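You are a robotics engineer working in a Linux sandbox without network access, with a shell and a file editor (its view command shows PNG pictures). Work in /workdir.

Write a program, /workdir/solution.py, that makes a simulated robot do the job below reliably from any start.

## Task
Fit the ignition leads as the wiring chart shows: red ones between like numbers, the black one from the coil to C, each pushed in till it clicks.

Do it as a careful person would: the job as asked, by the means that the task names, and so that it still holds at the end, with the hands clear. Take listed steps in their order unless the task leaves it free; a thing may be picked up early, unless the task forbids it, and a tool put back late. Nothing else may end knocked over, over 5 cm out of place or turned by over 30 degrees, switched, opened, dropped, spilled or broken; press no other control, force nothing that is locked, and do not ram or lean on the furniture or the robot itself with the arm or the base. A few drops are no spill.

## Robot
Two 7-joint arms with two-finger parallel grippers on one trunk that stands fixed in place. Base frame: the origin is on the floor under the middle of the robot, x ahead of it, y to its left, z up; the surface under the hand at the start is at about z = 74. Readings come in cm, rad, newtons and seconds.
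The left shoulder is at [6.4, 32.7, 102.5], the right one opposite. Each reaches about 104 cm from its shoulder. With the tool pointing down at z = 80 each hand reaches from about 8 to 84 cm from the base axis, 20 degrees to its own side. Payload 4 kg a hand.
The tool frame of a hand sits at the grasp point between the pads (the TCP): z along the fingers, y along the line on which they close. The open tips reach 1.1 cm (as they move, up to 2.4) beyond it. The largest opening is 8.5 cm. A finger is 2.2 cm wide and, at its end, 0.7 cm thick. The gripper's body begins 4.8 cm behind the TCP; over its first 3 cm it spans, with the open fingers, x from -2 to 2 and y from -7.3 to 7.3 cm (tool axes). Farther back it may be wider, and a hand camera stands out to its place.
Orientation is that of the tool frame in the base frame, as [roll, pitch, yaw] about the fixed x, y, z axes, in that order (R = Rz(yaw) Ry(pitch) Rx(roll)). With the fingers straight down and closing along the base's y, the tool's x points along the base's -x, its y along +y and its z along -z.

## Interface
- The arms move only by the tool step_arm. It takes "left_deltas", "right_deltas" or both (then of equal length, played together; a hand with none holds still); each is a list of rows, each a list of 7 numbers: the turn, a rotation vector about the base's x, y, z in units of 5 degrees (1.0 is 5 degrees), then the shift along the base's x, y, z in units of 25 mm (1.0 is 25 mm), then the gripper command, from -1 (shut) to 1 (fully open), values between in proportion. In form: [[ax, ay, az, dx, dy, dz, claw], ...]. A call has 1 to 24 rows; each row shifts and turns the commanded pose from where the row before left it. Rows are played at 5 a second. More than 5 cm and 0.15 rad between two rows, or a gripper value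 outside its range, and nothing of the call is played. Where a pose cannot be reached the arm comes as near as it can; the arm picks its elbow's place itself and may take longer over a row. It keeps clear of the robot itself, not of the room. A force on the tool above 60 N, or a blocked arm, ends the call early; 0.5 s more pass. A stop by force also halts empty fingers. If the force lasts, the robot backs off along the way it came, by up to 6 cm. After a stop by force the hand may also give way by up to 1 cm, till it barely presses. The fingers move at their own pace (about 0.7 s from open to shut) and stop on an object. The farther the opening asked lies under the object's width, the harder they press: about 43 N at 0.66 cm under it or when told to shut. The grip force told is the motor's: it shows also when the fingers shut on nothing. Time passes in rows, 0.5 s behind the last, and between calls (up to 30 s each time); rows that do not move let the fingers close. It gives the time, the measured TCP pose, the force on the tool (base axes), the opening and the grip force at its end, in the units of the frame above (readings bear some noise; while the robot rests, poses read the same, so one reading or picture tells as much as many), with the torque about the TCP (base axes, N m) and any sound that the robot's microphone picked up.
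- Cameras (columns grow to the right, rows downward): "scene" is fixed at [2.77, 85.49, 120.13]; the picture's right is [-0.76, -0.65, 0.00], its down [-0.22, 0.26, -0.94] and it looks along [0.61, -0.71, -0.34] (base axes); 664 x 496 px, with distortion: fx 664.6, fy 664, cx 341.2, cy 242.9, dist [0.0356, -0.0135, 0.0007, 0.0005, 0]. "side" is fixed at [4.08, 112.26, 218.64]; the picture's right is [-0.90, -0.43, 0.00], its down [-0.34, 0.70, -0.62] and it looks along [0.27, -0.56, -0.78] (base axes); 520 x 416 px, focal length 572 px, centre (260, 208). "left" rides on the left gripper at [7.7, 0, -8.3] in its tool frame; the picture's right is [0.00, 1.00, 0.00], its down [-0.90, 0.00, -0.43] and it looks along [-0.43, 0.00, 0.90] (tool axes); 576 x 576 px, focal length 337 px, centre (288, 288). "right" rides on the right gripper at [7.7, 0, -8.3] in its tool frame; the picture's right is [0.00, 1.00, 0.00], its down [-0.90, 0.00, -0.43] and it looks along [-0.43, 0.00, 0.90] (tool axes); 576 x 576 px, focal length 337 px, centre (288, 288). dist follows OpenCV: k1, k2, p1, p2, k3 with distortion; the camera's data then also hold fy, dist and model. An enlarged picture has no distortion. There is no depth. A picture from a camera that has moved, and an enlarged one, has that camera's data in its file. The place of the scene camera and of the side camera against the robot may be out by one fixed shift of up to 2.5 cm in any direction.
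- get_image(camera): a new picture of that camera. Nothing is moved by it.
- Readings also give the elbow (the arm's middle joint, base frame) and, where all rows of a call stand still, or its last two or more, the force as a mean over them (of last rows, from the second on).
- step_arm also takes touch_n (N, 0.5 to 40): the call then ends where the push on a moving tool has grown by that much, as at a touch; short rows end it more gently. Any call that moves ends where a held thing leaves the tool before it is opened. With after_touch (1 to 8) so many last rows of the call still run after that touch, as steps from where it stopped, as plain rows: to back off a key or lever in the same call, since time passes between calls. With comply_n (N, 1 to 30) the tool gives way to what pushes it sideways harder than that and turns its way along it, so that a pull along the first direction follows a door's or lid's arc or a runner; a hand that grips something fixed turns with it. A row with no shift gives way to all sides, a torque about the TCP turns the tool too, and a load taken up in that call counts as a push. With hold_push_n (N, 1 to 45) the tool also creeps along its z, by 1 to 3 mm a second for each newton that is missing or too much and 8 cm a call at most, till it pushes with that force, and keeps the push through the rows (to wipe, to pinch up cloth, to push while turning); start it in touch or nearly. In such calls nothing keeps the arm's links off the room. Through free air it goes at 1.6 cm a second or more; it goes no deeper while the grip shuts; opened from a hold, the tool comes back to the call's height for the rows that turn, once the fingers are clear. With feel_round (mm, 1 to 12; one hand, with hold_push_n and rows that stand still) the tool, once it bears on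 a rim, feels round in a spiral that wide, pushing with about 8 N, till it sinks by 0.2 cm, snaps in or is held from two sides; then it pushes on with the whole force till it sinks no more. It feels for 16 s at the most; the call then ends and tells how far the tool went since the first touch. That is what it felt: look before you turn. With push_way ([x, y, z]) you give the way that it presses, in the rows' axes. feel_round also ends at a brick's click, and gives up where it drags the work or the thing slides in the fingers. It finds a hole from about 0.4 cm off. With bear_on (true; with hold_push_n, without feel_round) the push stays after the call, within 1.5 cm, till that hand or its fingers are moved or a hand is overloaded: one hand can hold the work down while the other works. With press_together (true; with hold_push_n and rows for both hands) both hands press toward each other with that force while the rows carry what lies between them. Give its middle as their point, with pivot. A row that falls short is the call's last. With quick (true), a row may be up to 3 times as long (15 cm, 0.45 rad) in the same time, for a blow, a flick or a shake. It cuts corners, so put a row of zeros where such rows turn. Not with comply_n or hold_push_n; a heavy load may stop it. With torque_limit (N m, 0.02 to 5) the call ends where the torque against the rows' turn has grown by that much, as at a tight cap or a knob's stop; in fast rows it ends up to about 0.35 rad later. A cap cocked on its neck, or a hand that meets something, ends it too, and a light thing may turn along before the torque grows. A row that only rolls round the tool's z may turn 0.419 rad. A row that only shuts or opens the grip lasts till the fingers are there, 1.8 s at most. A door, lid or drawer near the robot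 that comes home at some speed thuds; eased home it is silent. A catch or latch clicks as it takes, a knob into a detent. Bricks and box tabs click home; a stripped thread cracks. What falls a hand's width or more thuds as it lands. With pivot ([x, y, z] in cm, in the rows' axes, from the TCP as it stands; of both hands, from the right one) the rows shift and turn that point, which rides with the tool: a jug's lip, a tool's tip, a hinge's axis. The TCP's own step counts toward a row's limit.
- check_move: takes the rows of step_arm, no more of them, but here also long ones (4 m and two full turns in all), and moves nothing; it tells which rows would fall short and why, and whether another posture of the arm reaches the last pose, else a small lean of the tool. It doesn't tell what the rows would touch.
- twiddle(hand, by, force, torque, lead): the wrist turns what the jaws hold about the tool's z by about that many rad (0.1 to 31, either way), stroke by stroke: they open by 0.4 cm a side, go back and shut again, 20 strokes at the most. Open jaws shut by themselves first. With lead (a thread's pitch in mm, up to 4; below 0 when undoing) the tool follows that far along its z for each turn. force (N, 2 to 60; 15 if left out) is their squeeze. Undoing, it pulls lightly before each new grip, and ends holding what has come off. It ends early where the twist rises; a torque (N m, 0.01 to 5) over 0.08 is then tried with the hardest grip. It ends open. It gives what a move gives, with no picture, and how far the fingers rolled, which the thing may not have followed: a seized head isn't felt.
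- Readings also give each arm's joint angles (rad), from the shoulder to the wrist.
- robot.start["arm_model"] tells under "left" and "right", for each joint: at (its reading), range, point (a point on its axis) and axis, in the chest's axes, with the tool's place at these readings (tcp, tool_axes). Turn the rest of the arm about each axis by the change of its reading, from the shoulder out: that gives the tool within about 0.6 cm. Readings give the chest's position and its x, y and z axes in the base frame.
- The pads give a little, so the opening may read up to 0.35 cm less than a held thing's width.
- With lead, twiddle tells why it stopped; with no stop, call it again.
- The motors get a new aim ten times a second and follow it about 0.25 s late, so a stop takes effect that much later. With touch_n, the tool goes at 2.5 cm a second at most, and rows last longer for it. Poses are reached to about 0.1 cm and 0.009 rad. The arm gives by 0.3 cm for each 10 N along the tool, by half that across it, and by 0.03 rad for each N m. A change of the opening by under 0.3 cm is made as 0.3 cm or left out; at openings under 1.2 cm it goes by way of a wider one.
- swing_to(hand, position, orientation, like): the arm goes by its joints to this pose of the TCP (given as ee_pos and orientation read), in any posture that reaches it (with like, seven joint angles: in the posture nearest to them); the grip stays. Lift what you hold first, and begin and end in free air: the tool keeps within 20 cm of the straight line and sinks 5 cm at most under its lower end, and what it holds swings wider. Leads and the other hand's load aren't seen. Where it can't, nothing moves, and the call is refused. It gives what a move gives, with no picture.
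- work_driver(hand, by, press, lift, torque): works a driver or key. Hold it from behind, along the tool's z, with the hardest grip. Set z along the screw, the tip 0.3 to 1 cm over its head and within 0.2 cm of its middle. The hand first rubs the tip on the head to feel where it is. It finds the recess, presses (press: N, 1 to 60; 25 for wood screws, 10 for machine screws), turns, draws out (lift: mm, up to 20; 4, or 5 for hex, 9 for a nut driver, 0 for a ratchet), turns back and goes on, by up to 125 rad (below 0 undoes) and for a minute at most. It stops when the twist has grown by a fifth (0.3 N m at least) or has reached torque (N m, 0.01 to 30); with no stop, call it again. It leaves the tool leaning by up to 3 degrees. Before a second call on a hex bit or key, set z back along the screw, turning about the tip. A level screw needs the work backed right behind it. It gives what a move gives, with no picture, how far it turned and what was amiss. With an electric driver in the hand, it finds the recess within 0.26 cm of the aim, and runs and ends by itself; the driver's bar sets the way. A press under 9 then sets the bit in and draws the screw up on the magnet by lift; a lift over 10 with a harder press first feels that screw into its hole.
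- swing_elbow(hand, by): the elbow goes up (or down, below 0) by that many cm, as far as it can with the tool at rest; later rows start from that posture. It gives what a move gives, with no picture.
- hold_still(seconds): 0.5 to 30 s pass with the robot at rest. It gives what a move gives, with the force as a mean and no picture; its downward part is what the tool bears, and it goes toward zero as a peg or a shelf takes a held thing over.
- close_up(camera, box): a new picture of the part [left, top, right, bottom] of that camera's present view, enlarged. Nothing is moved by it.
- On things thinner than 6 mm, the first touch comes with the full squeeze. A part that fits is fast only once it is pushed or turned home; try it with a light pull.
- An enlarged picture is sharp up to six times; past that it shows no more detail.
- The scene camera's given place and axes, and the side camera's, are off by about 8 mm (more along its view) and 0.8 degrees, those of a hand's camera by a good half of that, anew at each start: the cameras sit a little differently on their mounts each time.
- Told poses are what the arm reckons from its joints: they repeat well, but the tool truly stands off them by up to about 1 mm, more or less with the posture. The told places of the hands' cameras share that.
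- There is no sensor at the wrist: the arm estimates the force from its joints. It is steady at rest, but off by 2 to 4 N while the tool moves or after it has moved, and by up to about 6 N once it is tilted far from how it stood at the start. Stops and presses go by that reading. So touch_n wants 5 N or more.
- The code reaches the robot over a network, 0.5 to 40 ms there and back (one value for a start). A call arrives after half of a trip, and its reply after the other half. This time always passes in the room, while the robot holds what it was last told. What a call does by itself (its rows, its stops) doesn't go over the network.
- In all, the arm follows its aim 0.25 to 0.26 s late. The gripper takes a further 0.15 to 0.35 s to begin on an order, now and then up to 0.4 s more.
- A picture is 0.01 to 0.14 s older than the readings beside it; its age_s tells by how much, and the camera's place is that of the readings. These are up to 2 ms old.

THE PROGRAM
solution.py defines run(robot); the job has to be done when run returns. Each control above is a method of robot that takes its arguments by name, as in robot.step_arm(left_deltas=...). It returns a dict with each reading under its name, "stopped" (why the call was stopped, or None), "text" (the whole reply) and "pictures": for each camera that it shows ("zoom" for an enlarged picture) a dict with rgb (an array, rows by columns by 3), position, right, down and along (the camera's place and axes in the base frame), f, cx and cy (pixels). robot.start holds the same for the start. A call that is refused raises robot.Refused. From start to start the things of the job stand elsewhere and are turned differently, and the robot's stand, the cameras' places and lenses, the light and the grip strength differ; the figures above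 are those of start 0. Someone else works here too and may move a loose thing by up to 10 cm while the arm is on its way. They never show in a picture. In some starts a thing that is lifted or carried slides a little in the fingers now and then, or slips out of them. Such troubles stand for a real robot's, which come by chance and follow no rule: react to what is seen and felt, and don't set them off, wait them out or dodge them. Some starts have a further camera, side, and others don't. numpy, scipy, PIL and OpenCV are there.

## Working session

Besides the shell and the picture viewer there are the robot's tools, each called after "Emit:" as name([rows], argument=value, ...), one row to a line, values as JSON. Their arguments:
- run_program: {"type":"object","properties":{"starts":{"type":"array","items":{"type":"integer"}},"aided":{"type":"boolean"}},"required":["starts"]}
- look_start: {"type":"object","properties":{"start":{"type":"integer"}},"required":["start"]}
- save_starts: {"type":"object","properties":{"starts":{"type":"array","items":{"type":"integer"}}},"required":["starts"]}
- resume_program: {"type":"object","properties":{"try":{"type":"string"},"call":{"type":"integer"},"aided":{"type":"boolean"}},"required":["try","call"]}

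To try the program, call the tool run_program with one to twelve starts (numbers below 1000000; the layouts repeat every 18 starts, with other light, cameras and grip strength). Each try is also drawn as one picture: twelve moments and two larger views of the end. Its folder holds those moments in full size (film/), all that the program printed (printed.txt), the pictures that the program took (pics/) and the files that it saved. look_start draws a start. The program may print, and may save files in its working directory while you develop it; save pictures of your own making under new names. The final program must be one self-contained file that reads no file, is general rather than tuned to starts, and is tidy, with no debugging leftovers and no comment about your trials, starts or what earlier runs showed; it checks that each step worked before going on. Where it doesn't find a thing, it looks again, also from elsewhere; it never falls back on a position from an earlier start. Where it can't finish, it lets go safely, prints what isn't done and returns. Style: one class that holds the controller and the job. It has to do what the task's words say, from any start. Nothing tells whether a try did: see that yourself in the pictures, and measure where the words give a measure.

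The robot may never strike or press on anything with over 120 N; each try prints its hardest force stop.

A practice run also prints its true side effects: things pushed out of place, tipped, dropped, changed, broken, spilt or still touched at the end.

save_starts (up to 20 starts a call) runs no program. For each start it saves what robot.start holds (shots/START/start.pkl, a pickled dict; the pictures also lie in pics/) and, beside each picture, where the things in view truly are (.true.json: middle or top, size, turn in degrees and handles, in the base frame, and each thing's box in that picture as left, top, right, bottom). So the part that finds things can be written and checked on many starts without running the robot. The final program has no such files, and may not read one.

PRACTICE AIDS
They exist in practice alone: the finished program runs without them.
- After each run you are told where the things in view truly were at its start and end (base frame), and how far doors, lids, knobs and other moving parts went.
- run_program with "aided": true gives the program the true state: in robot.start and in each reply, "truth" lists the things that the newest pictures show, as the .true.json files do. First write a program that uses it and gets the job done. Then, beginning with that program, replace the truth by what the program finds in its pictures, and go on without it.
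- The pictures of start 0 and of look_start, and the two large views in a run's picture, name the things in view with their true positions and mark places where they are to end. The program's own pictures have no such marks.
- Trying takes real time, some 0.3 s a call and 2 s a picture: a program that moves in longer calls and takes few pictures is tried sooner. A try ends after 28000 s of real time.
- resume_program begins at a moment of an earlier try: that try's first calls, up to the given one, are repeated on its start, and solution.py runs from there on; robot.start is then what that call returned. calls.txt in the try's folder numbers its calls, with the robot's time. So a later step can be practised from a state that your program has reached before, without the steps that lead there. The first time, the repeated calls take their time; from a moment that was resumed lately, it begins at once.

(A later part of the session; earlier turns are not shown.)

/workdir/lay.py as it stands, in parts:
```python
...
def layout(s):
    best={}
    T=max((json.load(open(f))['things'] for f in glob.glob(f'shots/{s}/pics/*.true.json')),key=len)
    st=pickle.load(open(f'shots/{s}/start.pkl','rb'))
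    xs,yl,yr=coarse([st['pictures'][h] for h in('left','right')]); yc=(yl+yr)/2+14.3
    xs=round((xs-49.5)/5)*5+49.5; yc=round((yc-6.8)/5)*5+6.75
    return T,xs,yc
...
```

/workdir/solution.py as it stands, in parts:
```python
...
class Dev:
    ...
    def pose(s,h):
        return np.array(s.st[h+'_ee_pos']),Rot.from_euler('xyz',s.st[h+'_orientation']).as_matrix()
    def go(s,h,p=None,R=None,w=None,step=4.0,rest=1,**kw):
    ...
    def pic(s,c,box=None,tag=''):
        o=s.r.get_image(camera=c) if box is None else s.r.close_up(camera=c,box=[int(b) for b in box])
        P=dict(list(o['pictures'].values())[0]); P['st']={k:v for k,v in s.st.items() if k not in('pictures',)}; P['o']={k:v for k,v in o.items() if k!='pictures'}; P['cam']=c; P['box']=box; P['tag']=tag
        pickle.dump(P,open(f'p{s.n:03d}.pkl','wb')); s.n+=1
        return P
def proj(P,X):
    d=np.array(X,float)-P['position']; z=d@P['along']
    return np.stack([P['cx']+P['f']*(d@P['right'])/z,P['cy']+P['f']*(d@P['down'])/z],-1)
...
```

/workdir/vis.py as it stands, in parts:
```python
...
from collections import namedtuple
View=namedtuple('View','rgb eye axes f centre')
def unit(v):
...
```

```bash
cd /workdir
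cat > core.py <<'E'
"""Fits five ignition leads to an engine board, with two arms and their hand cameras.

Lengths are in cm, in the base frame. A hand's frame has x the way a held boot points and z up
along the fingers. The board's frame has its origin in the mouth of the distributor's leftmost
socket, x into the sockets and z up.
"""
from collections import namedtuple
from itertools import combinations, permutations

import cv2
import numpy as np
from scipy.ndimage import gaussian_filter1d
from scipy.optimize import least_squares, linear_sum_assignment
from scipy.spatial.distance import cdist
from scipy.spatial.transform import Rotation

View = namedtuple("View", "rgb eye axes f centre")
Shape = namedtuple("Shape", "body nose nose_radius hole_radius")
Boot = namedtuple("Boot", "shape colour at way")  # at: where the nose leaves the body
Lead = namedtuple("Lead", "boots path")
Socket = namedtuple("Socket", "part shape y")

HANDS = ("left", "right")
OTHER = {"left": "right", "right": "left"}
OUTWARD = {"left": 1, "right": -1}
TOOL_TO_HAND = np.diag([-1.0, 1.0, -1.0])
WORK_POSTURE = [-0.5, 0.7, -1.1, 1.6, -2.54, -1.4, -0.84]
UP = np.array([0.0, 0.0, 1.0])

SHORT = Shape(3.0, 1.3, 0.4, 0.42)
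LONG = Shape(4.6, 2.0, 0.6, 0.64)
BOOT_RADIUS = 0.85
CABLE_RADIUS = 0.33
BLACK, BRASS, RED, WOOD = range(4)
CABLE_LENGTH = {BLACK: 31.7, RED: 38.3}
WOOD_RGB = np.array([170, 130, 92], np.float32)

BENCH = 74.0
SOCKET_HEIGHT = 5.0
BOARD_MIDDLE, BOARD_HALF_LENGTH = -14.3, 29.3
COIL = Socket("coil", SHORT, 10.7)
DISTRIBUTOR = [Socket("distributor", SHORT, -3.0 * i) for i in range(5)]
HEAD = [Socket("head", LONG, -20.2 - 6.0 * i) for i in range(4)]


# ---------------------------------------------------------------- geometry

def norm(v):
    return np.linalg.norm(v, axis=-1)


def unit(v):
    return v / np.maximum(norm(v), 1e-9)[..., None]


def ramp(x, zero, one):
    return np.clip((x - zero) / (one - zero), 0, 1)


def soften(residual):
    """Residuals whose squares grow only slowly for outliers."""
    return np.sign(residual) * np.sqrt(np.log1p(residual ** 2))


def heading(yaw, pitch=0.0):
    yaw, pitch = np.broadcast_arrays(yaw, pitch)
    return np.stack([np.cos(yaw) * np.cos(pitch), np.sin(yaw) * np.cos(pitch), np.sin(pitch)], -1)


def yaw_of(way):
    return np.arctan2(way[1], way[0])


def frame_along(way):
    side = unit(np.cross(UP, way))
    return np.stack([way, side, np.cross(way, side)], -1)


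def circle(count):
    return heading(np.arange(count) * 2 * np.pi / count)


def grid(*axes):
    return np.stack(np.meshgrid(*axes, indexing="ij"), -1).reshape(-1, len(axes)).astype(float)


def tail_of(boot):
    return boot.at - boot.shape.body * boot.way


def tip_of(boot):
    return boot.at + boot.shape.nose * boot.way


def spine_of(boot):
    return np.linspace(tail_of(boot), tip_of(boot), 9)


def placed(boot, points):
    return boot.at + points @ frame_along(boot.way).T


# ---------------------------------------------------------------- pictures

def project(view, points):
    local = (points - view.eye) @ view.axes
    return local[..., :2] / np.maximum(local[..., 2:], 1e-3) * view.f + view.centre


def on_level(view, pixels, z):
    """Where the rays through these pixels meet the level plane at height z."""
    rays = np.c_[(pixels - view.centre) / view.f, np.ones(len(pixels))] @ view.axes.T
    return view.eye + rays * (z - view.eye[2]) / np.minimum(rays[:, 2:], -1e-3)


def sample(image, pixels, outside=0.0):
    """The image's values at an array of pixel positions."""
    flat = np.clip(pixels, -9, 9999).reshape(-1, 2).astype(np.float32)
    sheet = np.resize(flat, (len(flat) // 1024 + 1, 1024, 2))
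    values = cv2.remap(image, sheet, None, cv2.INTER_LINEAR, borderValue=(outside,) * 4)
    channels = image.shape[2:]
    return values.reshape((-1,) + channels)[:len(flat)].reshape(pixels.shape[:-1] + channels)


def laid_flat(view, image, centre, across, down, half_size, step):
    """The image resampled on a square of the plane through centre."""
    ticks = np.arange(-round(half_size / step), round(half_size / step) + 1) * step
    points = centre + ticks[:, None, None] * down + ticks[None, :, None] * across
    return sample(image, project(view, points))


def remounted(view, error):
    """The view with its camera shifted and turned in its own axes."""
    return view._replace(eye=view.eye + view.axes @ error[:3],
                         axes=view.axes @ Rotation.from_rotvec(error[3:]).as_matrix())


def seen_from(view, origin, frame):
    return view._replace(eye=(view.eye - origin) @ frame, axes=frame.T @ view.axes)


def edge_offsets(image, pixels, normals, reach):
    """The distance along each normal to the strongest step in colour, and that step's size."""
    ticks = np.arange(-reach - 3, reach + 3.01, 0.5)
    profiles = sample(image, pixels[:, None] + ticks[:, None] * normals[:, None], np.nan)
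    slope = gaussian_filter1d(np.atleast_3d(profiles), 2, axis=1, order=1, mode="nearest")
    slope = np.nan_to_num(norm(slope))
    peak = np.argmax(slope[:, 6:-6] * (1 - 0.3 * (ticks[6:-6] / reach) ** 2), 1) + 6
    before, top, after = (slope[np.arange(len(peak)), peak + i] for i in (-1, 0, 1))
    fine = (before - after) / np.minimum(before - 2 * top + after, -1e-9)
    return ticks[peak] + 0.25 * np.clip(fine, -1, 1), top


def materials(view):
    """For black rubber, brass, red cable and wood, a map of how much each pixel looks like it."""
    r, g, b = cv2.split(cv2.GaussianBlur(view.rgb, (0, 0), 0.8) + 1)
    warmth = ramp((r - b) / (r + b), 0.09, 0.2)
    return ((1 - warmth) * ramp(r, 145, 110) * ramp(g / r, 1.3, 1.1),
            ramp((g - b) / (g + b), 0.22, 0.32),
            ramp((r - g) / (r + g), 0.22, 0.46),
            warmth)


def mount_error(view):
    """A hand camera's error on its mount, from a view of the open pads in the tool's frame."""
    points, tangents = [], []
    for side in (-1, 1):
        for start, end, count in (([-1.1, 0, -2.35], [-1.1, 0, 0.6], 12),
                                  ([-0.7, 0, 1.1], [0.8, 0, 1.1], 8),
                                  ([1.1, 0.15, 1.1], [1.1, 0.5, 1.1], 6),
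                                  ([-1.1, 0.05, -2.65], [-1.1, 0.15, -2.65], 4)):
            edge = (np.linspace(start, end, count) + [0, 4.265, 0]) * [1, side, 1]
            points.append(edge)
            tangents.append(np.gradient(project(view, edge), axis=0))
    points = np.concatenate(points)
    normals = unit(np.concatenate(tangents))[:, ::-1] * [1, -1]

    across = np.arange(-1.3, 1.31, 0.06)
    shifts = grid(across, across, np.arange(-1.8, 1.81, 0.15))
    pixels = project(view, points - (shifts @ view.axes.T)[:, None])
    shade = cv2.GaussianBlur(np.log(view.rgb[..., 0] + 40), (0, 0), 0.75)
    contrast = abs(sample(shade, pixels + 1.5 * normals) - sample(shade, pixels - 1.5 * normals))
    error = np.r_[shifts[np.argmax(np.minimum(contrast, 0.3).mean(1))], 0, 0, 0]

    for reach in (4, 2, 2):
        pixels = project(remounted(view, error), points)
        offsets, strength = edge_offsets(view.rgb, pixels, normals, reach)

        def residuals(guess):
            moved = np.sum((project(remounted(view, guess), points) - pixels) * normals, 1)
            return np.r_[soften((moved - offsets) * ramp(strength, 0, 4) / 0.4), guess[3:] / 0.004]

        error = least_squares(residuals, error, x_scale=[1, 1, 1, 0.02, 0.02, 0.02]).x
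    return error


# ---------------------------------------------------------------- the board

def green_points(view):
    """The points of the green board that this view shows."""
    r, g, b = cv2.split(cv2.GaussianBlur(view.rgb, (0, 0), 1))
    green = ((g > 1.3 * r + 5) & (g > 0.95 * b)).astype(np.uint8)
    rows, columns = np.nonzero(cv2.morphologyEx(green, cv2.MORPH_OPEN, np.ones((3, 3))))
    return on_level(view, np.c_[columns, rows], BENCH + 0.5)


def find_hole(view, near, side, radius, reach):
    """The middle of the dark round mouth within reach of near, and how clear it is (up to 1)."""
    step = 0.025
    shade = np.log(view.rgb[..., 1:].mean(2) + 15)
    flat = cv2.GaussianBlur(laid_flat(view, shade, near, side, UP, reach + radius + 0.3, step), (0, 0), 1)
    middle = len(flat) // 2
    ring = circle(24)[:, :2]
    ticks = np.arange(-reach, reach, step) / step + middle
    centres = grid(ticks, ticks)[:, None]
    rise = (sample(flat, centres + ring * (radius + 0.06) / step)
            - sample(flat, centres + ring * (radius - 0.1) / step))
    scores = np.clip(rise, -0.5, 0.3).mean(1) / 0.3
    centre = centres[np.argmax(scores), 0]
    offsets, _ = edge_offsets(flat, centre + ring * radius / step, ring, 4)
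    fine = least_squares(lambda x: ring @ x[:2] + x[2] - offsets, np.zeros(3), loss="soft_l1").x
    across, up = (centre + fine[:2] - middle) * step
    return near + across * side + up * UP, scores.max()


# ---------------------------------------------------------------- boots

def likeness(view, maps, shape, at, way):
    """How well boots at these places match the picture (up to 1), and their cables' colours."""
    side = unit(np.cross(way, view.eye - at))

    def share(material, along, across):
        t, s = grid(along, across).T[..., None]
        return sample(maps[material], project(view, at[:, None] + t * way[:, None] + s * side[:, None])).mean(1)

    barrel = np.linspace(0.6 - shape.body, -0.2, 5)
    behind = -shape.body - np.array([0.6, 1.0, 1.5])
    width = [-0.55, 0, 0.55]
    body = share(BLACK, barrel, width) + np.minimum(0.35, 0.8 * share(RED, barrel, width))
    spill = (share(BLACK, barrel, [-1.2, 1.2]) + share(BLACK, behind + 0.3, [-0.85, 0.85])
             + share(BLACK, [shape.nose - 0.5, shape.nose], [-0.9, 0.9])
             + share(BLACK, [shape.nose + 0.8], [-0.3, 0.3])) / 4
    red = share(RED, behind, [0])
    if shape == SHORT:
        nose, black = share(BRASS, [0.8, 1.1], [-0.15, 0.15]), share(BLACK, behind, [0])
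    else:
        nose, black = share(BLACK, [0.7, 1.2, 1.7], [-0.3, 0.3]), 0
    score = (body * (1 - spill)) ** 2 * (0.25 + 0.75 * nose) * (0.15 + 0.85 * np.maximum(red, black))
    return score, np.where(red >= black, RED, BLACK)


def distinct(found):
    """Of scored boots that overlap, only the best; best first."""
    found = sorted(found, key=lambda item: -item[0])
    middles = np.array([(tail_of(boot) + tip_of(boot)) / 2 for _, boot in found])
    free = np.ones(len(found), bool)
    kept = []
    for i, (score, boot) in enumerate(found):
        if free[i]:
            kept.append((score, boot))
            free &= cdist(middles, spine_of(boot)[1:-1]).min(1) > 1.4
    return kept


def spot_boots(view, level, allowed):
    """Scored boots that the view shows at about this height, at places that allowed accepts."""
    maps = materials(view)
    dark = (maps[BLACK] > 0.5).astype(np.uint8)
    rows, columns = np.nonzero(dark)
    points = on_level(view, np.c_[columns, rows], level)
    scale = (points - view.eye) @ view.axes[:, 2] / view.f
    solid = (maps[BLACK] + maps[RED] > 0.3).astype(np.uint8)
    thickness = cv2.distanceTransform(cv2.morphologyEx(solid, cv2.MORPH_CLOSE, np.ones((3, 3))), cv2.DIST_L2, 3)
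    points = points[(thickness[rows, columns] * scale > 0.55) & allowed(points)]
    points = np.unique(np.round(points / 0.2), axis=0) * 0.2
    points[:, 2] = level
    points = points[sample(maps[WOOD], project(view, points[:, None] + 2.5 * circle(12))).mean(1) > 0.5]

    ways = np.tile(circle(48), (len(points), 1))
    points = np.repeat(points, 48, 0)
    found = []
    for shape in (SHORT, LONG):
        at = points + 0.4 * shape.body * ways
        scores, colours = likeness(view, maps, shape, at, ways)
        found += [(scores[i], Boot(shape, colours[i], at[i], ways[i])) for i in np.nonzero(scores > 0.15)[0]]
    return distinct(found)


def outline(view, boot):
    """Points of the boot's outline in its own frame, and the outline's normals in the picture."""
    body, nose, nose_radius, _ = boot.shape
    ring = circle(48)[:, :2]
    spacing = 0.1 * view.f / norm(boot.at - view.eye)
    parts = []
    for sections in ([(-body, 0.5), (0.8 - body, BOOT_RADIUS), (0, BOOT_RADIUS)],
                     [(0, nose_radius), (nose - 0.12, nose_radius), (nose, nose_radius - 0.1)],
                     [(-body - 2, CABLE_RADIUS), (-body, CABLE_RADIUS)]):
        solid = np.concatenate([np.c_[np.full(len(ring), t), radius * ring] for t, radius in sections])
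        pixels = project(view, placed(boot, solid)).astype(np.float32)
        hull = cv2.convexHull(pixels, returnPoints=False)[:, 0]
        hull = np.r_[hull, hull[0]]
        sides = np.diff(pixels[hull], axis=0)
        run_up = np.r_[0, np.cumsum(norm(sides))]
        ticks = np.arange(0, run_up[-1] - 0.1, spacing)
        points = np.stack([np.interp(ticks, run_up, values) for values in solid[hull].T], 1)
        normals = unit(sides[np.searchsorted(run_up, ticks, "right") - 1])[:, ::-1] * [1, -1]
        parts.append((pixels[hull], points, normals))

    shown = []
    for own, points, _ in parts[:2]:
        shown += [all(cv2.pointPolygonTest(hull, tuple(pixel), True) < -1 for hull, _, _ in parts if hull is not own)
                  for pixel in project(view, placed(boot, points))]
    from_behind = (view.eye - tail_of(boot)) @ boot.way < 0
    shown += list((parts[2][1][:, 0] > -body - 0.3) & from_behind & (boot.colour == RED))
    return tuple(np.concatenate([part[i] for part in parts])[shown] for i in (1, 2))


def fit_boot(views, boot, slack, visible=None):
    """The boot moved till its outline lies on the views' edges, and the share of it that does.

    slack is how far its x, y, z, yaw and pitch are likely to be out.
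    """
    first = np.r_[boot.at, yaw_of(boot.way), np.arcsin(boot.way[2])]
    shades = [np.log(view.rgb + 30) for view in views]

    def posed(pose):
        return boot._replace(at=pose[:3], way=heading(pose[3], pose[4]))

    def misses(pose):
        return np.concatenate([np.sum((project(view, placed(posed(pose), points)) - targets) * normals, 1) / scale
                               for view, points, normals, targets, scale in edges])

    pose = first
    for reach in (0.3, 0.15, 0.07):
        edges, weights = [], []
        for view, shade in zip(views, shades):
            points, normals = outline(view, posed(pose))
            if visible:
                keep = visible(placed(posed(pose), points))
                points, normals = points[keep], normals[keep]
            scale = view.f / norm(boot.at - view.eye)
            pixels = project(view, placed(posed(pose), points))
            offsets, strength = edge_offsets(shade, pixels, normals, int(np.clip(reach * scale, 2, 10)))
            edges.append((view, points, normals, pixels + offsets[:, None] * normals, np.sqrt(scale / 60)))
            weights.append(ramp(strength, 0, 0.04))
        weights = np.concatenate(weights)
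        pose = least_squares(lambda x: np.r_[soften(misses(x)) * weights / 2, (x - first) / slack], pose).x
    return posed(pose), np.mean(weights * (abs(misses(pose)) < 2))


# ---------------------------------------------------------------- cables

def cable_map(view, colour):
    """A map that peaks along the middle of cables of this colour."""
    material = materials(view)[colour]
    scale = view.f / (view.eye[2] - BENCH)
    ridge = cv2.GaussianBlur(material, (0, 0), 0.12 * scale)
    return ridge * ramp(cv2.blur(material, (int(4 * scale),) * 2), 1.6, 0.5)


def trace(view, support, boot, ends, slack):
    """For each of ends, the cost and the path of the likeliest cable to it from boot."""
    beam, turns = 600, np.radians(np.arange(-32, 33, 4.0))
    length = CABLE_LENGTH[boot.colour]
    tails = np.array([tail_of(each) for each in [boot] + ends])
    start, *goals = on_level(view, project(view, tails), BENCH + CABLE_RADIUS)
    paths = start + np.linspace(-0.4, 0.4, 5)[:, None, None] * frame_along(boot.way)[:, 1]
    yaw, bend, cost = np.full(5, yaw_of(-boot.way)), np.zeros(5), np.zeros(5)
    best = [(99.0, None)] * len(ends)
    for step in range(1, int(length) + 8):
        yaw = yaw[:, None] + turns
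        ahead = paths[:, -1, None] + heading(yaw)
        seen = sum(sample(support, project(view, ahead - back * heading(yaw)), 0.6) for back in (0, 0.5)) / 2
        cost = (cost[:, None] + 3 * (1 - seen) ** 2 + 1.5 * turns ** 2 + 3 * (turns - bend[:, None]) ** 2).ravel()
        yaw, ahead = yaw.ravel(), ahead.reshape(-1, 3)
        order = np.argsort(cost)[:4 * beam]
        cells = np.round(np.c_[ahead[order, :2] / 0.35, yaw[order] / 0.14]) @ [1e6, 1e3, 1]
        keep = order[np.sort(np.unique(cells, return_index=True)[1])[:beam]]
        paths = np.concatenate([paths[keep // len(turns)], ahead[keep, None]], 1)
        yaw, bend, cost = yaw[keep], turns[keep % len(turns)], cost[keep]
        for i, (end, goal) in enumerate(zip(ends, goals)):
            total = (cost + 2 * norm(paths[:, -1] - goal) ** 2 + 12 * (1 - heading(yaw) @ end.way)
                     + ((step - length) / slack) ** 2)
            if total.min() < best[i][0]:
                best[i] = (total.min(), paths[np.argmin(total)])
    return best


class LeadFitter:
    """The robot's controller and the job."""

    def __init__(self, robot):
        self.robot = robot
        self.state = robot.start
        self.opening = dict.fromkeys(HANDS, 8.5)
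        self.mount = {hand: np.zeros(6) for hand in HANDS}
        self.tint = {hand: np.ones(3, np.float32) for hand in HANDS}
        self.origin, self.axes = None, np.eye(3)

    # ------------------------------------------------------------ arms

    def pose(self, hand):
        turn = Rotation.from_euler("xyz", self.state[hand + "_orientation"]).as_matrix()
        return np.array(self.state[hand + "_ee_pos"]), turn @ TOOL_TO_HAND

    def rows(self, goals, stride):
        """The rows that take the hands straight to their goals, at most stride cm at a time."""
        ways = {}
        for hand, (position, frame) in goals.items():
            here, turned = self.pose(hand)
            ways[hand] = Rotation.from_matrix(frame @ turned.T).as_rotvec(), position - here
        count = 1 + int(max(max(norm(turn) / 0.12, norm(shift) / stride) for turn, shift in ways.values()))
        return {hand: [self.row(hand, shift / count, turn / count)] * count for hand, (turn, shift) in ways.items()}

    def row(self, hand, shift=(0, 0, 0), turn=(0, 0, 0)):
        return np.r_[np.degrees(turn) / 5, np.divide(shift, 2.5), self.opening[hand] / 4.25 - 1].tolist()

    def play(self, rows, **options):
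        """Plays the rows; tells whether they ran to their end."""
        for first in range(0, max(map(len, rows.values())), 24):
            deltas = {hand + "_deltas": own[first:first + 24] for hand, own in rows.items()}
            self.state = self.robot.step_arm(**deltas, **options)
            if self.state["stopped"]:
                return False
        return True

    def move_both(self, goals, stride=3.5, **options):
        """Moves the hands to their goals; tells whether they got there."""
        self.play(self.rows(goals, stride), **options)
        return all(norm(self.pose(hand)[0] - position) < 0.6 for hand, (position, _) in goals.items())

    def move(self, hand, position, frame=None, stride=3.5, **options):
        return self.move_both({hand: (position, self.pose(hand)[1] if frame is None else frame)}, stride, **options)

    # ------------------------------------------------------------ cameras

    def view_of(self, hand, picture):
        axes = Rotation.from_matrix(np.stack([picture[key] for key in ("right", "down", "along")], 1)).as_matrix()
        view = View(picture["rgb"] * self.tint[hand], np.array(picture["position"]), axes, picture["f"],
                    np.array([picture["cx"], picture["cy"]]) - 0.5)
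        return remounted(view, self.mount[hand])

    def look(self, hand, box=None):
        if box is None:
            return self.view_of(hand, self.robot.get_image(camera=hand)["pictures"][hand])
        return self.view_of(hand, self.robot.close_up(camera=hand, box=box)["pictures"]["zoom"])

    def look_wide(self, hand):
        """The camera's whole view, at twice its usual detail."""
        tiles = [[self.look(hand, [u, v, u + 288, v + 288]) for u in (0, 288)] for v in (0, 288)]
        return tiles[0][0]._replace(rgb=np.vstack([np.hstack([tile.rgb for tile in row]) for row in tiles]))

    def look_at(self, hand, point, radius):
        """An enlarged view of what lies within radius of the point."""
        position, frame = self.pose(hand)
        camera, point = self.camera[hand], (point - position) @ frame
        size = int(np.clip(2 * radius * camera.f / ((point - camera.eye) @ camera.axes[:, 2]), 64, 576))
        left, top = np.clip(project(camera, point) - size / 2, 0, 576 - size).astype(int).tolist()
        return self.look(hand, [left, top, left + size, top + size])

    # ------------------------------------------------------------ finding the board

    def at_board(self, x, y, z=0.0):
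        return self.origin + self.axes @ [x, y, z]

    def prepare(self):
        """Takes up the working posture, calibrates the hand cameras and finds the board roughly."""
        pictures = {hand: [self.robot.start["pictures"][hand]] for hand in HANDS}
        for hand in HANDS:
            self.state = self.robot.swing_to(hand=hand, position=[42, 32 * OUTWARD[hand], BENCH + 36],
                                             orientation=[np.pi, 0, np.pi], like=WORK_POSTURE)
        for x, y in ((42, 32), (54, 16)):
            self.move_both({hand: (np.array([x, y * OUTWARD[hand], BENCH + 36]), np.eye(3)) for hand in HANDS})
            for hand in HANDS:
                pictures[hand].append(self.robot.get_image(camera=hand)["pictures"][hand])
        self.camera = {}
        for hand in HANDS:
            position, frame = self.pose(hand)
            views = [self.view_of(hand, picture) for picture in pictures[hand]]
            blend = views[-1]._replace(rgb=np.mean([view.rgb for view in views], 0))
            self.mount[hand] = mount_error(seen_from(blend, position, frame @ TOOL_TO_HAND))
            self.camera[hand] = seen_from(remounted(blend, self.mount[hand]), position, frame)
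        green = np.concatenate([green_points(self.view_of(hand, picture))
                                for hand in HANDS for picture in pictures[hand][1:]])
        best = None
        for yaw in np.radians(np.arange(-40, 40.1, 0.5)):
            axes = frame_along(heading(yaw))
            low, high = np.percentile(green @ axes, [0.3, 99.7], axis=0)
            if best is None or high[0] - low[0] < best:
                best, self.axes = high[0] - low[0], axes
                self.origin = axes @ [low[0], (low[1] + high[1]) / 2 - BOARD_MIDDLE, BENCH + SOCKET_HEIGHT]
E
cat > tail0.py <<'E'


import pickle
def pk(v): return dict(v._replace(rgb=np.clip(v.rgb,0,255).astype(np.uint8))._asdict())
def run(robot):
    s=LeadFitter(robot); s.prepare(); D=dict(origin=s.origin,axes=s.axes,mount=s.mount)
    ok=s.move_both({'left':(s.at_board(-9,0,14),s.axes),'right':(s.at_board(-9,-29,14),s.axes)})
    D['board']=[pk(s.look_at('left',s.at_board(0,-6,1),9)),pk(s.look_at('left',s.at_board(0,10.7,0),5)),pk(s.look_at('right',s.at_board(0,-29.2,1),12))]
    s.opening=dict(left=2.8,right=2.8)
    ok2=s.move_both({'left':(s.at_board(-17,4,33),s.axes),'right':(s.at_board(-17,-36,33),s.axes)})
    D['wide']=[pk(s.look_wide(h)) for h in HANDS]
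    D['truth']=max((robot.get_image(camera=c)['truth'] for c in('scene','left')),key=len)
    D['zoom']=[pk(s.look_at(h,s.at_board(-20,y,-4.5),9)) for h,y in(('left',-8),('left',-20),('right',-20),('right',-35))]
    pickle.dump(D,open('d.pkl','wb')); print(s.origin.round(2),np.degrees(yaw_of(s.axes[:,0])).round(1),ok,ok2)
E
cat core.py tail0.py > solution.py
```

```text
(no output)
```

Emit:
run_program(starts=[2,5,9,10,16,17], aided=true)

```text
start 2: the program ran to its end; ended at 37 s after 27 calls; force stops 0; side effects: none; picture: runs/010_start2/film.png
truly, at the start (base frame, cm): coil lead middle [29.4, 31.7, 74.4]; short black lead boot middle [40.2, 31.9, 74.8], turned -120.0 degrees; short black lead boot middle [34.6, 22.2, 74.8], turned -120.0 degrees; plug lead middle [31.5, 0.5, 74.4]; short red lead boot middle [42.7, 6.9, 74.8], turned -85.0 degrees; long red lead boot middle [43.3, -4.3, 74.8], turned -85.0 degrees; plug lead middle [34.2, -2.6, 74.6]; short red lead boot middle [46.5, 1.5, 74.8], turned -95.0 degrees; long red lead boot middle [44.6, -9.6, 74.8], turned -95.0 degrees; plug lead middle [32.3, -15.9, 74.4]; short red lead boot middle [45.1, -17.8, 74.8], turned -123.0 degrees; long red lead boot middle [38.5, -27.0, 74.8], turned -123.0 degrees; plug lead middle [41.9, -42.9, 74.4]; short red lead boot middle [51.1, -33.8, 74.8], turned -70.0 degrees; long red lead boot middle [54.5, -44.4, 74.8], turned -70.0 degrees
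truly, at the end (base frame, cm): coil lead middle [29.4, 31.7, 74.4]; short black lead boot middle [40.2, 31.9, 74.8], turned -120.0 degrees; short black lead boot middle [34.6, 22.2, 74.8], turned -120.0 degrees; plug lead middle [31.5, 0.5, 74.4]; short red lead boot middle [42.7, 6.9, 74.8], turned -85.0 degrees; long red lead boot middle [43.3, -4.3, 74.8], turned -85.0 degrees; plug lead middle [34.2, -2.6, 74.6]; short red lead boot middle [46.5, 1.5, 74.8], turned -95.0 degrees; long red lead boot middle [44.6, -9.6, 74.8], turned -95.0 degrees; plug lead middle [32.3, -15.9, 74.4]; short red lead boot middle [45.1, -17.8, 74.8], turned -123.0 degrees; long red lead boot middle [38.5, -27.0, 74.8], turned -123.0 degrees; plug lead middle [41.9, -42.9, 74.4]; short red lead boot middle [51.1, -33.8, 74.8], turned -70.0 degrees; long red lead boot middle [54.5, -44.4, 74.8], turned -70.0 degrees
[54.89 11.85 79.  ] 0.0 True True

start 5: the program ran to its end; ended at 37 s after 27 calls; force stops 0; side effects: none; picture: runs/010_start5/film.png
truly, at the start (base frame, cm): coil lead middle [27.1, 25.6, 74.4]; short black lead boot middle [34.7, 33.3, 74.8], turned -76.0 degrees; short black lead boot middle [37.5, 22.5, 74.8], turned -75.0 degrees; plug lead middle [32.0, 4.3, 74.4]; short red lead boot middle [38.9, 15.1, 74.8], turned -56.0 degrees; long red lead boot middle [43.6, 7.2, 74.8], turned -47.0 degrees; plug lead middle [36.3, 5.4, 74.6]; short red lead boot middle [47.7, 10.8, 74.8], turned -89.0 degrees; long red lead boot middle [47.9, 0.4, 74.9], turned -86.0 degrees; plug lead middle [35.2, -11.7, 74.4]; short red lead boot middle [46.7, -5.9, 74.8], turned -88.0 degrees; long red lead boot middle [46.7, -17.1, 74.8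], turned -88.0 degrees; plug lead middle [40.8, -37.3, 74.4]; short red lead boot middle [50.0, -28.2, 74.8], turned -70.0 degrees; long red lead boot middle [53.4, -38.9, 74.8], turned -70.0 degrees
truly, at the end (base frame, cm): coil lead middle [27.1, 25.6, 74.4]; short black lead boot middle [34.7, 33.3, 74.8], turned -76.0 degrees; short black lead boot middle [37.5, 22.5, 74.8], turned -75.0 degrees; plug lead middle [32.0, 4.3, 74.4]; short red lead boot middle [38.9, 15.1, 74.8], turned -56.0 degrees; long red lead boot middle [43.6, 7.2, 74.8], turned -47.0 degrees; plug lead middle [36.3, 5.4, 74.6]; short red lead boot middle [47.7, 10.8, 74.8], turned -89.0 degrees; long red lead boot middle [47.9, 0.4, 74.9], turned -86.0 degrees; plug lead middle [35.2, -11.7, 74.4]; short red lead boot middle [46.7, -5.9, 74.8], turned -88.0 degrees; long red lead boot middle [46.7, -17.1, 74.8], turned -88.0 degrees; plug lead middle [40.8, -37.3, 74.4]; short red lead boot middle [50.0, -28.2, 74.8], turned -70.0 degrees; long red lead boot middle [53.4, -38.9, 74.8], turned -70.0 degrees
[54.79 21.69 79.  ] 0.0 True True

start 9: the program ran to its end; ended at 33 s after 27 calls; force stops 0; side effects: none; picture: runs/010_start9/film.png
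truly, at the start (base frame, cm): coil lead middle [38.5, 24.9, 74.4]; short black lead boot middle [46.3, 32.3, 74.8], turned -78.0 degrees; short black lead boot middle [48.7, 21.4, 74.8], turned -77.0 degrees; plug lead middle [37.2, 11.0, 74.4]; short red lead boot middle [49.9, 12.8, 74.8], turned -107.0 degrees; long red lead boot middle [46.3, 2.2, 74.8], turned -107.0 degrees; plug lead middle [32.8, -11.0, 74.4]; short red lead boot middle [44.1, -4.7, 74.8], turned -85.0 degrees; long red lead boot middle [44.5, -15.9, 74.8], turned -85.0 degrees; plug lead middle [37.2, -26.7, 74.4]; short red lead boot middle [48.9, -22.5, 74.8], turned -97.0 degrees; long red lead boot middle [48.5, -33.6, 74.8], turned -97.0 degrees; plug lead middle [33.3, -31.7, 74.6]; short red lead boot middle [45.7, -29.7, 74.8], turned -104.0 degrees; long red lead boot middle [43.4, -38.5, 74.8], turned -97.0 degrees
truly, at the end (base frame, cm): coil lead middle [38.5, 24.9, 74.4]; short black lead boot middle [46.3, 32.3, 74.8], turned -78.0 degrees; short black lead boot middle [48.7, 21.4, 74.8], turned -77.0 degrees; plug lead middle [37.2, 11.0, 74.4]; short red lead boot middle [49.9, 12.8, 74.8], turned -107.0 degrees; long red lead boot middle [46.3, 2.2, 74.8], turned -107.0 degrees; plug lead middle [32.8, -11.0, 74.4]; short red lead boot middle [44.1, -4.7, 74.8], turned -85.0 degrees; long red lead boot middle [44.5, -15.9, 74.8], turned -85.0 degrees; plug lead middle [37.2, -26.7, 74.4]; short red lead boot middle [48.9, -22.5, 74.8], turned -97.0 degrees; long red lead boot middle [48.5, -33.6, 74.8], turned -97.0 degrees; plug lead middle [33.3, -31.7, 74.6]; short red lead boot middle [45.7, -29.7, 74.8], turned -104.0 degrees; long red lead boot middle [43.4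, -38.5, 74.8], turned -97.0 degrees
[55.05  6.83 79.  ] 0.0 True True

start 10: the program ran to its end; ended at 37 s after 27 calls; force stops 0; side effects: none; picture: runs/010_start10/film.png
truly, at the start (base frame, cm): coil lead middle [43.1, 44.2, 74.4]; short black lead boot middle [53.9, 44.1, 74.8], turned -122.0 degrees; short black lead boot middle [47.9, 34.6, 74.8], turned -122.0 degrees; plug lead middle [35.4, 19.2, 74.4]; short red lead boot middle [47.8, 22.7, 74.8], turned -99.0 degrees; long red lead boot middle [45.6, 11.7, 74.8], turned -99.0 degrees; plug lead middle [33.5, -3.1, 74.5]; short red lead boot middle [42.8, 6.4, 74.8], turned -69.0 degrees; long red lead boot middle [46.0, -5.9, 75.0], turned -73.0 degrees; plug lead middle [34.2, -5.4, 74.7]; short red lead boot middle [45.6, -10.8, 74.8], turned -141.0 degrees; long red lead boot middle [37.3, -17.9, 74.9], turned -138.0 degrees; plug lead middle [30.1, -35.6, 74.4]; short red lead boot middle [39.6, -26.9, 74.8], turned -72.0 degrees; long red lead boot middle [42.6, -37.8, 74.8], turned -72.0 degrees; wiring chart middle [82.5, -8.0, 87.3], turned -90.0 degrees
truly, at the end (base frame, cm): coil lead middle [43.1, 44.2, 74.4]; short black lead boot middle [53.9, 44.1, 74.8], turned -122.0 degrees; short black lead boot middle [47.9, 34.6, 74.8], turned -122.0 degrees; plug lead middle [35.4, 19.2, 74.4]; short red lead boot middle [47.8, 22.7, 74.8], turned -99.0 degrees; long red lead boot middle [45.6, 11.7, 74.8], turned -99.0 degrees; plug lead middle [33.5, -3.1, 74.5]; short red lead boot middle [42.8, 6.4, 74.8], turned -69.0 degrees; long red lead boot middle [46.0, -5.9, 75.0], turned -73.0 degrees; plug lead middle [34.2, -5.4, 74.7]; short red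 lead boot middle [45.6, -10.8, 74.8], turned -141.0 degrees; long red lead boot middle [37.3, -17.9, 74.9], turned -138.0 degrees; plug lead middle [30.1, -35.6, 74.4]; short red lead boot middle [39.6, -26.9, 74.8], turned -72.0 degrees; long red lead boot middle [42.6, -37.8, 74.8], turned -72.0 degrees
[54.92 16.75 79.  ] 0.5 True True

start 16: the program ran to its end; ended at 36 s after 27 calls; force stops 0; side effects: none; picture: runs/010_start16/film.png
truly, at the start (base frame, cm): coil lead middle [47.3, 27.1, 74.4]; short black lead boot middle [58.0, 29.0, 74.8], turned -111.0 degrees; short black lead boot middle [54.0, 18.6, 74.8], turned -111.0 degrees; plug lead middle [40.4, 6.7, 74.4]; short red lead boot middle [51.6, 13.2, 74.8], turned -84.0 degrees; long red lead boot middle [52.2, 2.0, 74.8], turned -84.0 degrees; plug lead middle [47.0, -21.3, 74.4]; short red lead boot middle [58.0, -15.4, 74.8], turned -87.0 degrees; long red lead boot middle [59.1, -26.4, 74.8], turned -89.0 degrees; plug lead middle [48.4, -22.0, 74.6]; short red lead boot middle [61.7, -22.1, 74.8], turned -113.0 degrees; long red lead boot middle [55.8, -31.8, 74.9], turned -112.0 degrees; plug lead middle [42.2, -38.1, 74.4]; short red lead boot middle [55.1, -37.8, 74.8], turned -113.0 degrees; long red lead boot middle [50.2, -47.9, 74.8], turned -113.0 degrees
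truly, at the end (base frame, cm): coil lead middle [47.3, 27.1, 74.4]; short black lead boot middle [58.0, 29.0, 74.8], turned -111.0 degrees; short black lead boot middle [54.0, 18.6, 74.8], turned -111.0 degrees; plug lead middle [40.4, 6.7, 74.4]; short red lead boot middle [51.6, 13.2, 74.8], turned -84.0 degrees; long red lead boot middle [52.2, 2.0, 74.8], turned -84.0 degrees; plug lead middle [47.0, -21.3, 74.4]; short red lead boot middle [58.0, -15.4, 74.8], turned -87.0 degrees; long red lead boot middle [59.1, -26.4, 74.8], turned -89.0 degrees; plug lead middle [48.4, -22.0, 74.6]; short red lead boot middle [61.7, -22.1, 74.8], turned -113.0 degrees; long red lead boot middle [55.8, -31.8, 74.9], turned -112.0 degrees; plug lead middle [42.2, -38.1, 74.4]; short red lead boot middle [55.1, -37.8, 74.8], turned -113.0 degrees; long red lead boot middle [50.2, -47.9, 74.8], turned -113.0 degrees
[64.66  6.94 79.  ] 0.0 True True

start 17: the program ran to its end; ended at 37 s after 27 calls; force stops 0; side effects: none; picture: runs/010_start17/film.png
truly, at the start (base frame, cm): coil lead middle [45.6, 39.3, 74.4]; short black lead boot middle [56.4, 38.2, 74.8], turned -127.0 degrees; short black lead boot middle [49.6, 29.2, 74.8], turned -127.0 degrees; plug lead middle [31.2, 17.9, 74.7]; short red lead boot middle [41.5, 24.2, 74.8], turned -82.0 degrees; long red lead boot middle [42.8, 18.3, 74.9], turned -60.0 degrees; plug lead middle [34.3, 8.7, 74.4]; short red lead boot middle [47.1, 7.3, 74.8], turned -121.0 degrees; long red lead boot middle [41.0, -2.2, 74.8], turned -121.0 degrees; plug lead middle [32.5, -20.2, 74.4]; short red lead boot middle [39.7, -9.5, 74.8], turned -59.0 degrees; long red lead boot middle [45.2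, -19.3, 74.8], turned -59.0 degrees; plug lead middle [46.3, -41.0, 74.4]; short red lead boot middle [55.1, -31.6, 74.8], turned -68.0 degrees; long red lead boot middle [58.9, -42.2, 74.8], turned -68.0 degrees
truly, at the end (base frame, cm): coil lead middle [45.6, 39.3, 74.4]; short black lead boot middle [56.4, 38.2, 74.8], turned -127.0 degrees; short black lead boot middle [49.6, 29.2, 74.8], turned -127.0 degrees; plug lead middle [31.2, 17.9, 74.7]; short red lead boot middle [41.5, 24.2, 74.8], turned -82.0 degrees; long red lead boot middle [42.8, 18.3, 74.9], turned -60.0 degrees; plug lead middle [34.3, 8.7, 74.4]; short red lead boot middle [47.1, 7.3, 74.8], turned -121.0 degrees; long red lead boot middle [41.0, -2.2, 74.8], turned -121.0 degrees; plug lead middle [32.5, -20.2, 74.4]; short red lead boot middle [39.7, -9.5, 74.8], turned -59.0 degrees; long red lead boot middle [45.2, -19.3, 74.8], turned -59.0 degrees; plug lead middle [46.3, -41.0, 74.4]; short red lead boot middle [55.1, -31.6, 74.8], turned -68.0 degrees; long red lead boot middle [58.9, -42.2, 74.8], turned -68.0 degrees
[55.06 16.82 79.  ] 0.0 True True
```

```bash
cd /workdir && cat > tl.py <<'E'
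import pickle,numpy as np,cv2
from core import *
np.set_printoptions(precision=2,suppress=True,linewidth=200)
def V(d): return View(**d)._replace(rgb=d['rgb'].astype(np.float32))
def bgr(v): return np.ascontiguousarray(np.clip(v.rgb,0,255).astype(np.uint8)[::-1,::-1,::-1])
def tboots(T):
    out=[]
    for t in T:
        if 'boot' in t['name']:
            u=heading(np.radians(t['yaw']+90),np.radians(t['tilt']-90)); sh=LONG if 'long' in t['name'] else SHORT
            out.append(Boot(sh,RED if 'red' in t['name'] else BLACK,np.array(t['centre'])+[0,0,.03]+u*(sh.body-sh.nose)/2,u))
    return out
def sheet(ims,cols,f='my/v.png'):
    ims=list(ims)
    while len(ims)%cols: ims.append(ims[0]*0)
    cv2.imwrite(f,np.vstack([np.hstack(ims[i:i+cols]) for i in range(0,len(ims),cols)]))
E
python3 - <<'E'
from tl import *
ims=[]
for s,k in((2,0),(5,1),(9,3),(10,2),(16,3),(17,0)):
    D=pickle.load(open(f'runs/010_start{s}/d.pkl','rb')); ims.append(cv2.resize(bgr(V(D['zoom'][k])),(440,440),interpolation=cv2.INTER_AREA))
ims+=[cv2.resize(bgr(V(d)),(440,440),interpolation=cv2.INTER_AREA) for d in(D['wide'][1],D['board'][0],D['board'][2])]
sheet(ims,3)
E
```

```text
(no output)
```

View /workdir/my/v.png

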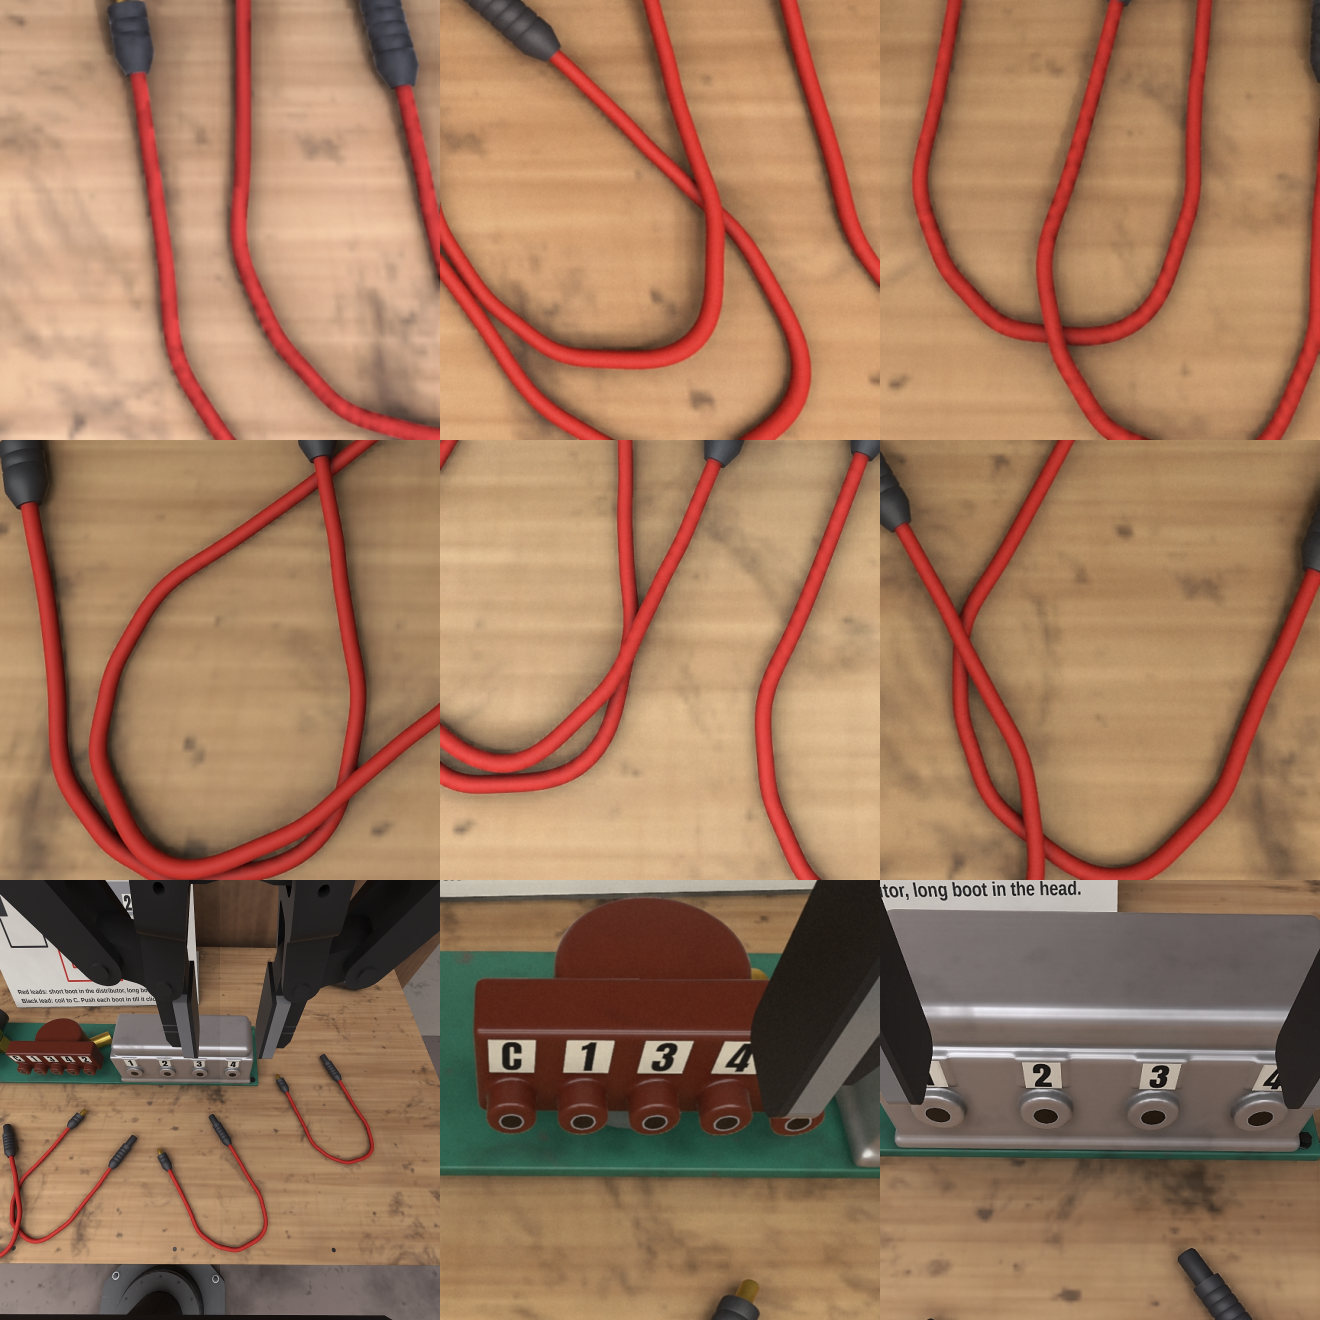

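```bash
cd /workdir && python3 - <<'E'
from tl import *
from lay import layout
ims=[]
for s in(2,5,9,10,16,17):
    D=pickle.load(open(f'runs/010_start{s}/d.pkl','rb')); _,xs,yc=layout(s); o=''
    row=[]
    for k,S in((1,[COIL]),(0,DISTRIBUTOR[:4]),(2,HEAD)):
        v=V(D['board'][k])
        for so in S:
            p,q=find_hole(v,np.array([xs,yc+so.y,79.]),np.array([0,1.,0]),so.shape.hole_radius,1.2); o+=f' {p[1]-yc-so.y:.2f},{p[2]-79:.2f}({q:.1f})'
            if s in(2,17) and so.part!='coil' and so.y in(0,-3,-6,-26.2,-32.2):
                f=laid_flat(v,v.rgb,p+[1.6 if k==0 else .7,0,2.4],np.array([0,-1.,0]),-UP,2,.02)[...,::-1].astype(np.uint8).copy()
                f[::25,::5]=(0,255,0); f[::5,::25]=(0,255,0); ims.append(f)
    print(s,o)
sheet(ims,5)
E
```

```text
2  -0.03,-0.07(0.5) 0.11,-0.02(1.0) 0.11,-0.01(1.0) 0.12,-0.00(1.0) 0.13,-0.01(1.0) -0.07,-0.10(1.0) -0.08,-0.11(1.0) -0.11,-0.14(1.0) -0.10,-0.18(0.8)
5  -0.06,0.18(0.7) 0.02,0.20(1.0) 0.03,0.20(1.0) 0.05,0.19(1.0) 0.06,0.18(1.0) 0.07,-0.36(1.0) -0.00,-0.38(1.0) -0.09,-0.40(1.0) -0.18,-0.41(1.0)
9  -0.04,0.09(0.7) 0.02,0.08(1.0) 0.02,0.07(1.0) 0.03,0.06(1.0) 0.02,0.04(1.0) -0.06,0.15(1.0) -0.03,0.15(1.0) -0.00,0.15(1.0) 0.02,0.14(1.0)
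10  0.05,-0.01(0.7) 0.06,0.01(1.0) 0.06,0.01(1.0) 0.06,0.01(1.0) 0.06,0.00(1.0) -0.10,0.23(1.0) -0.06,0.23(1.0) -0.03,0.22(1.0) 0.01,0.22(1.0)
16  0.95,-1.08(0.6) 0.02,0.03(1.0) -0.00,0.03(1.0) -0.03,0.04(1.0) -0.05,0.03(1.0) -0.00,-0.08(1.0) -0.02,-0.09(1.0) -0.04,-0.11(1.0) -0.03,-0.14(1.0)
17  0.02,0.10(1.0) 0.06,0.10(1.0) 0.07,0.10(1.0) 0.08,0.09(1.0) 0.08,0.08(1.0) -0.02,0.08(1.0) -0.01,0.08(1.0) 0.01,0.07(1.0) 0.03,0.07(1.0)
```

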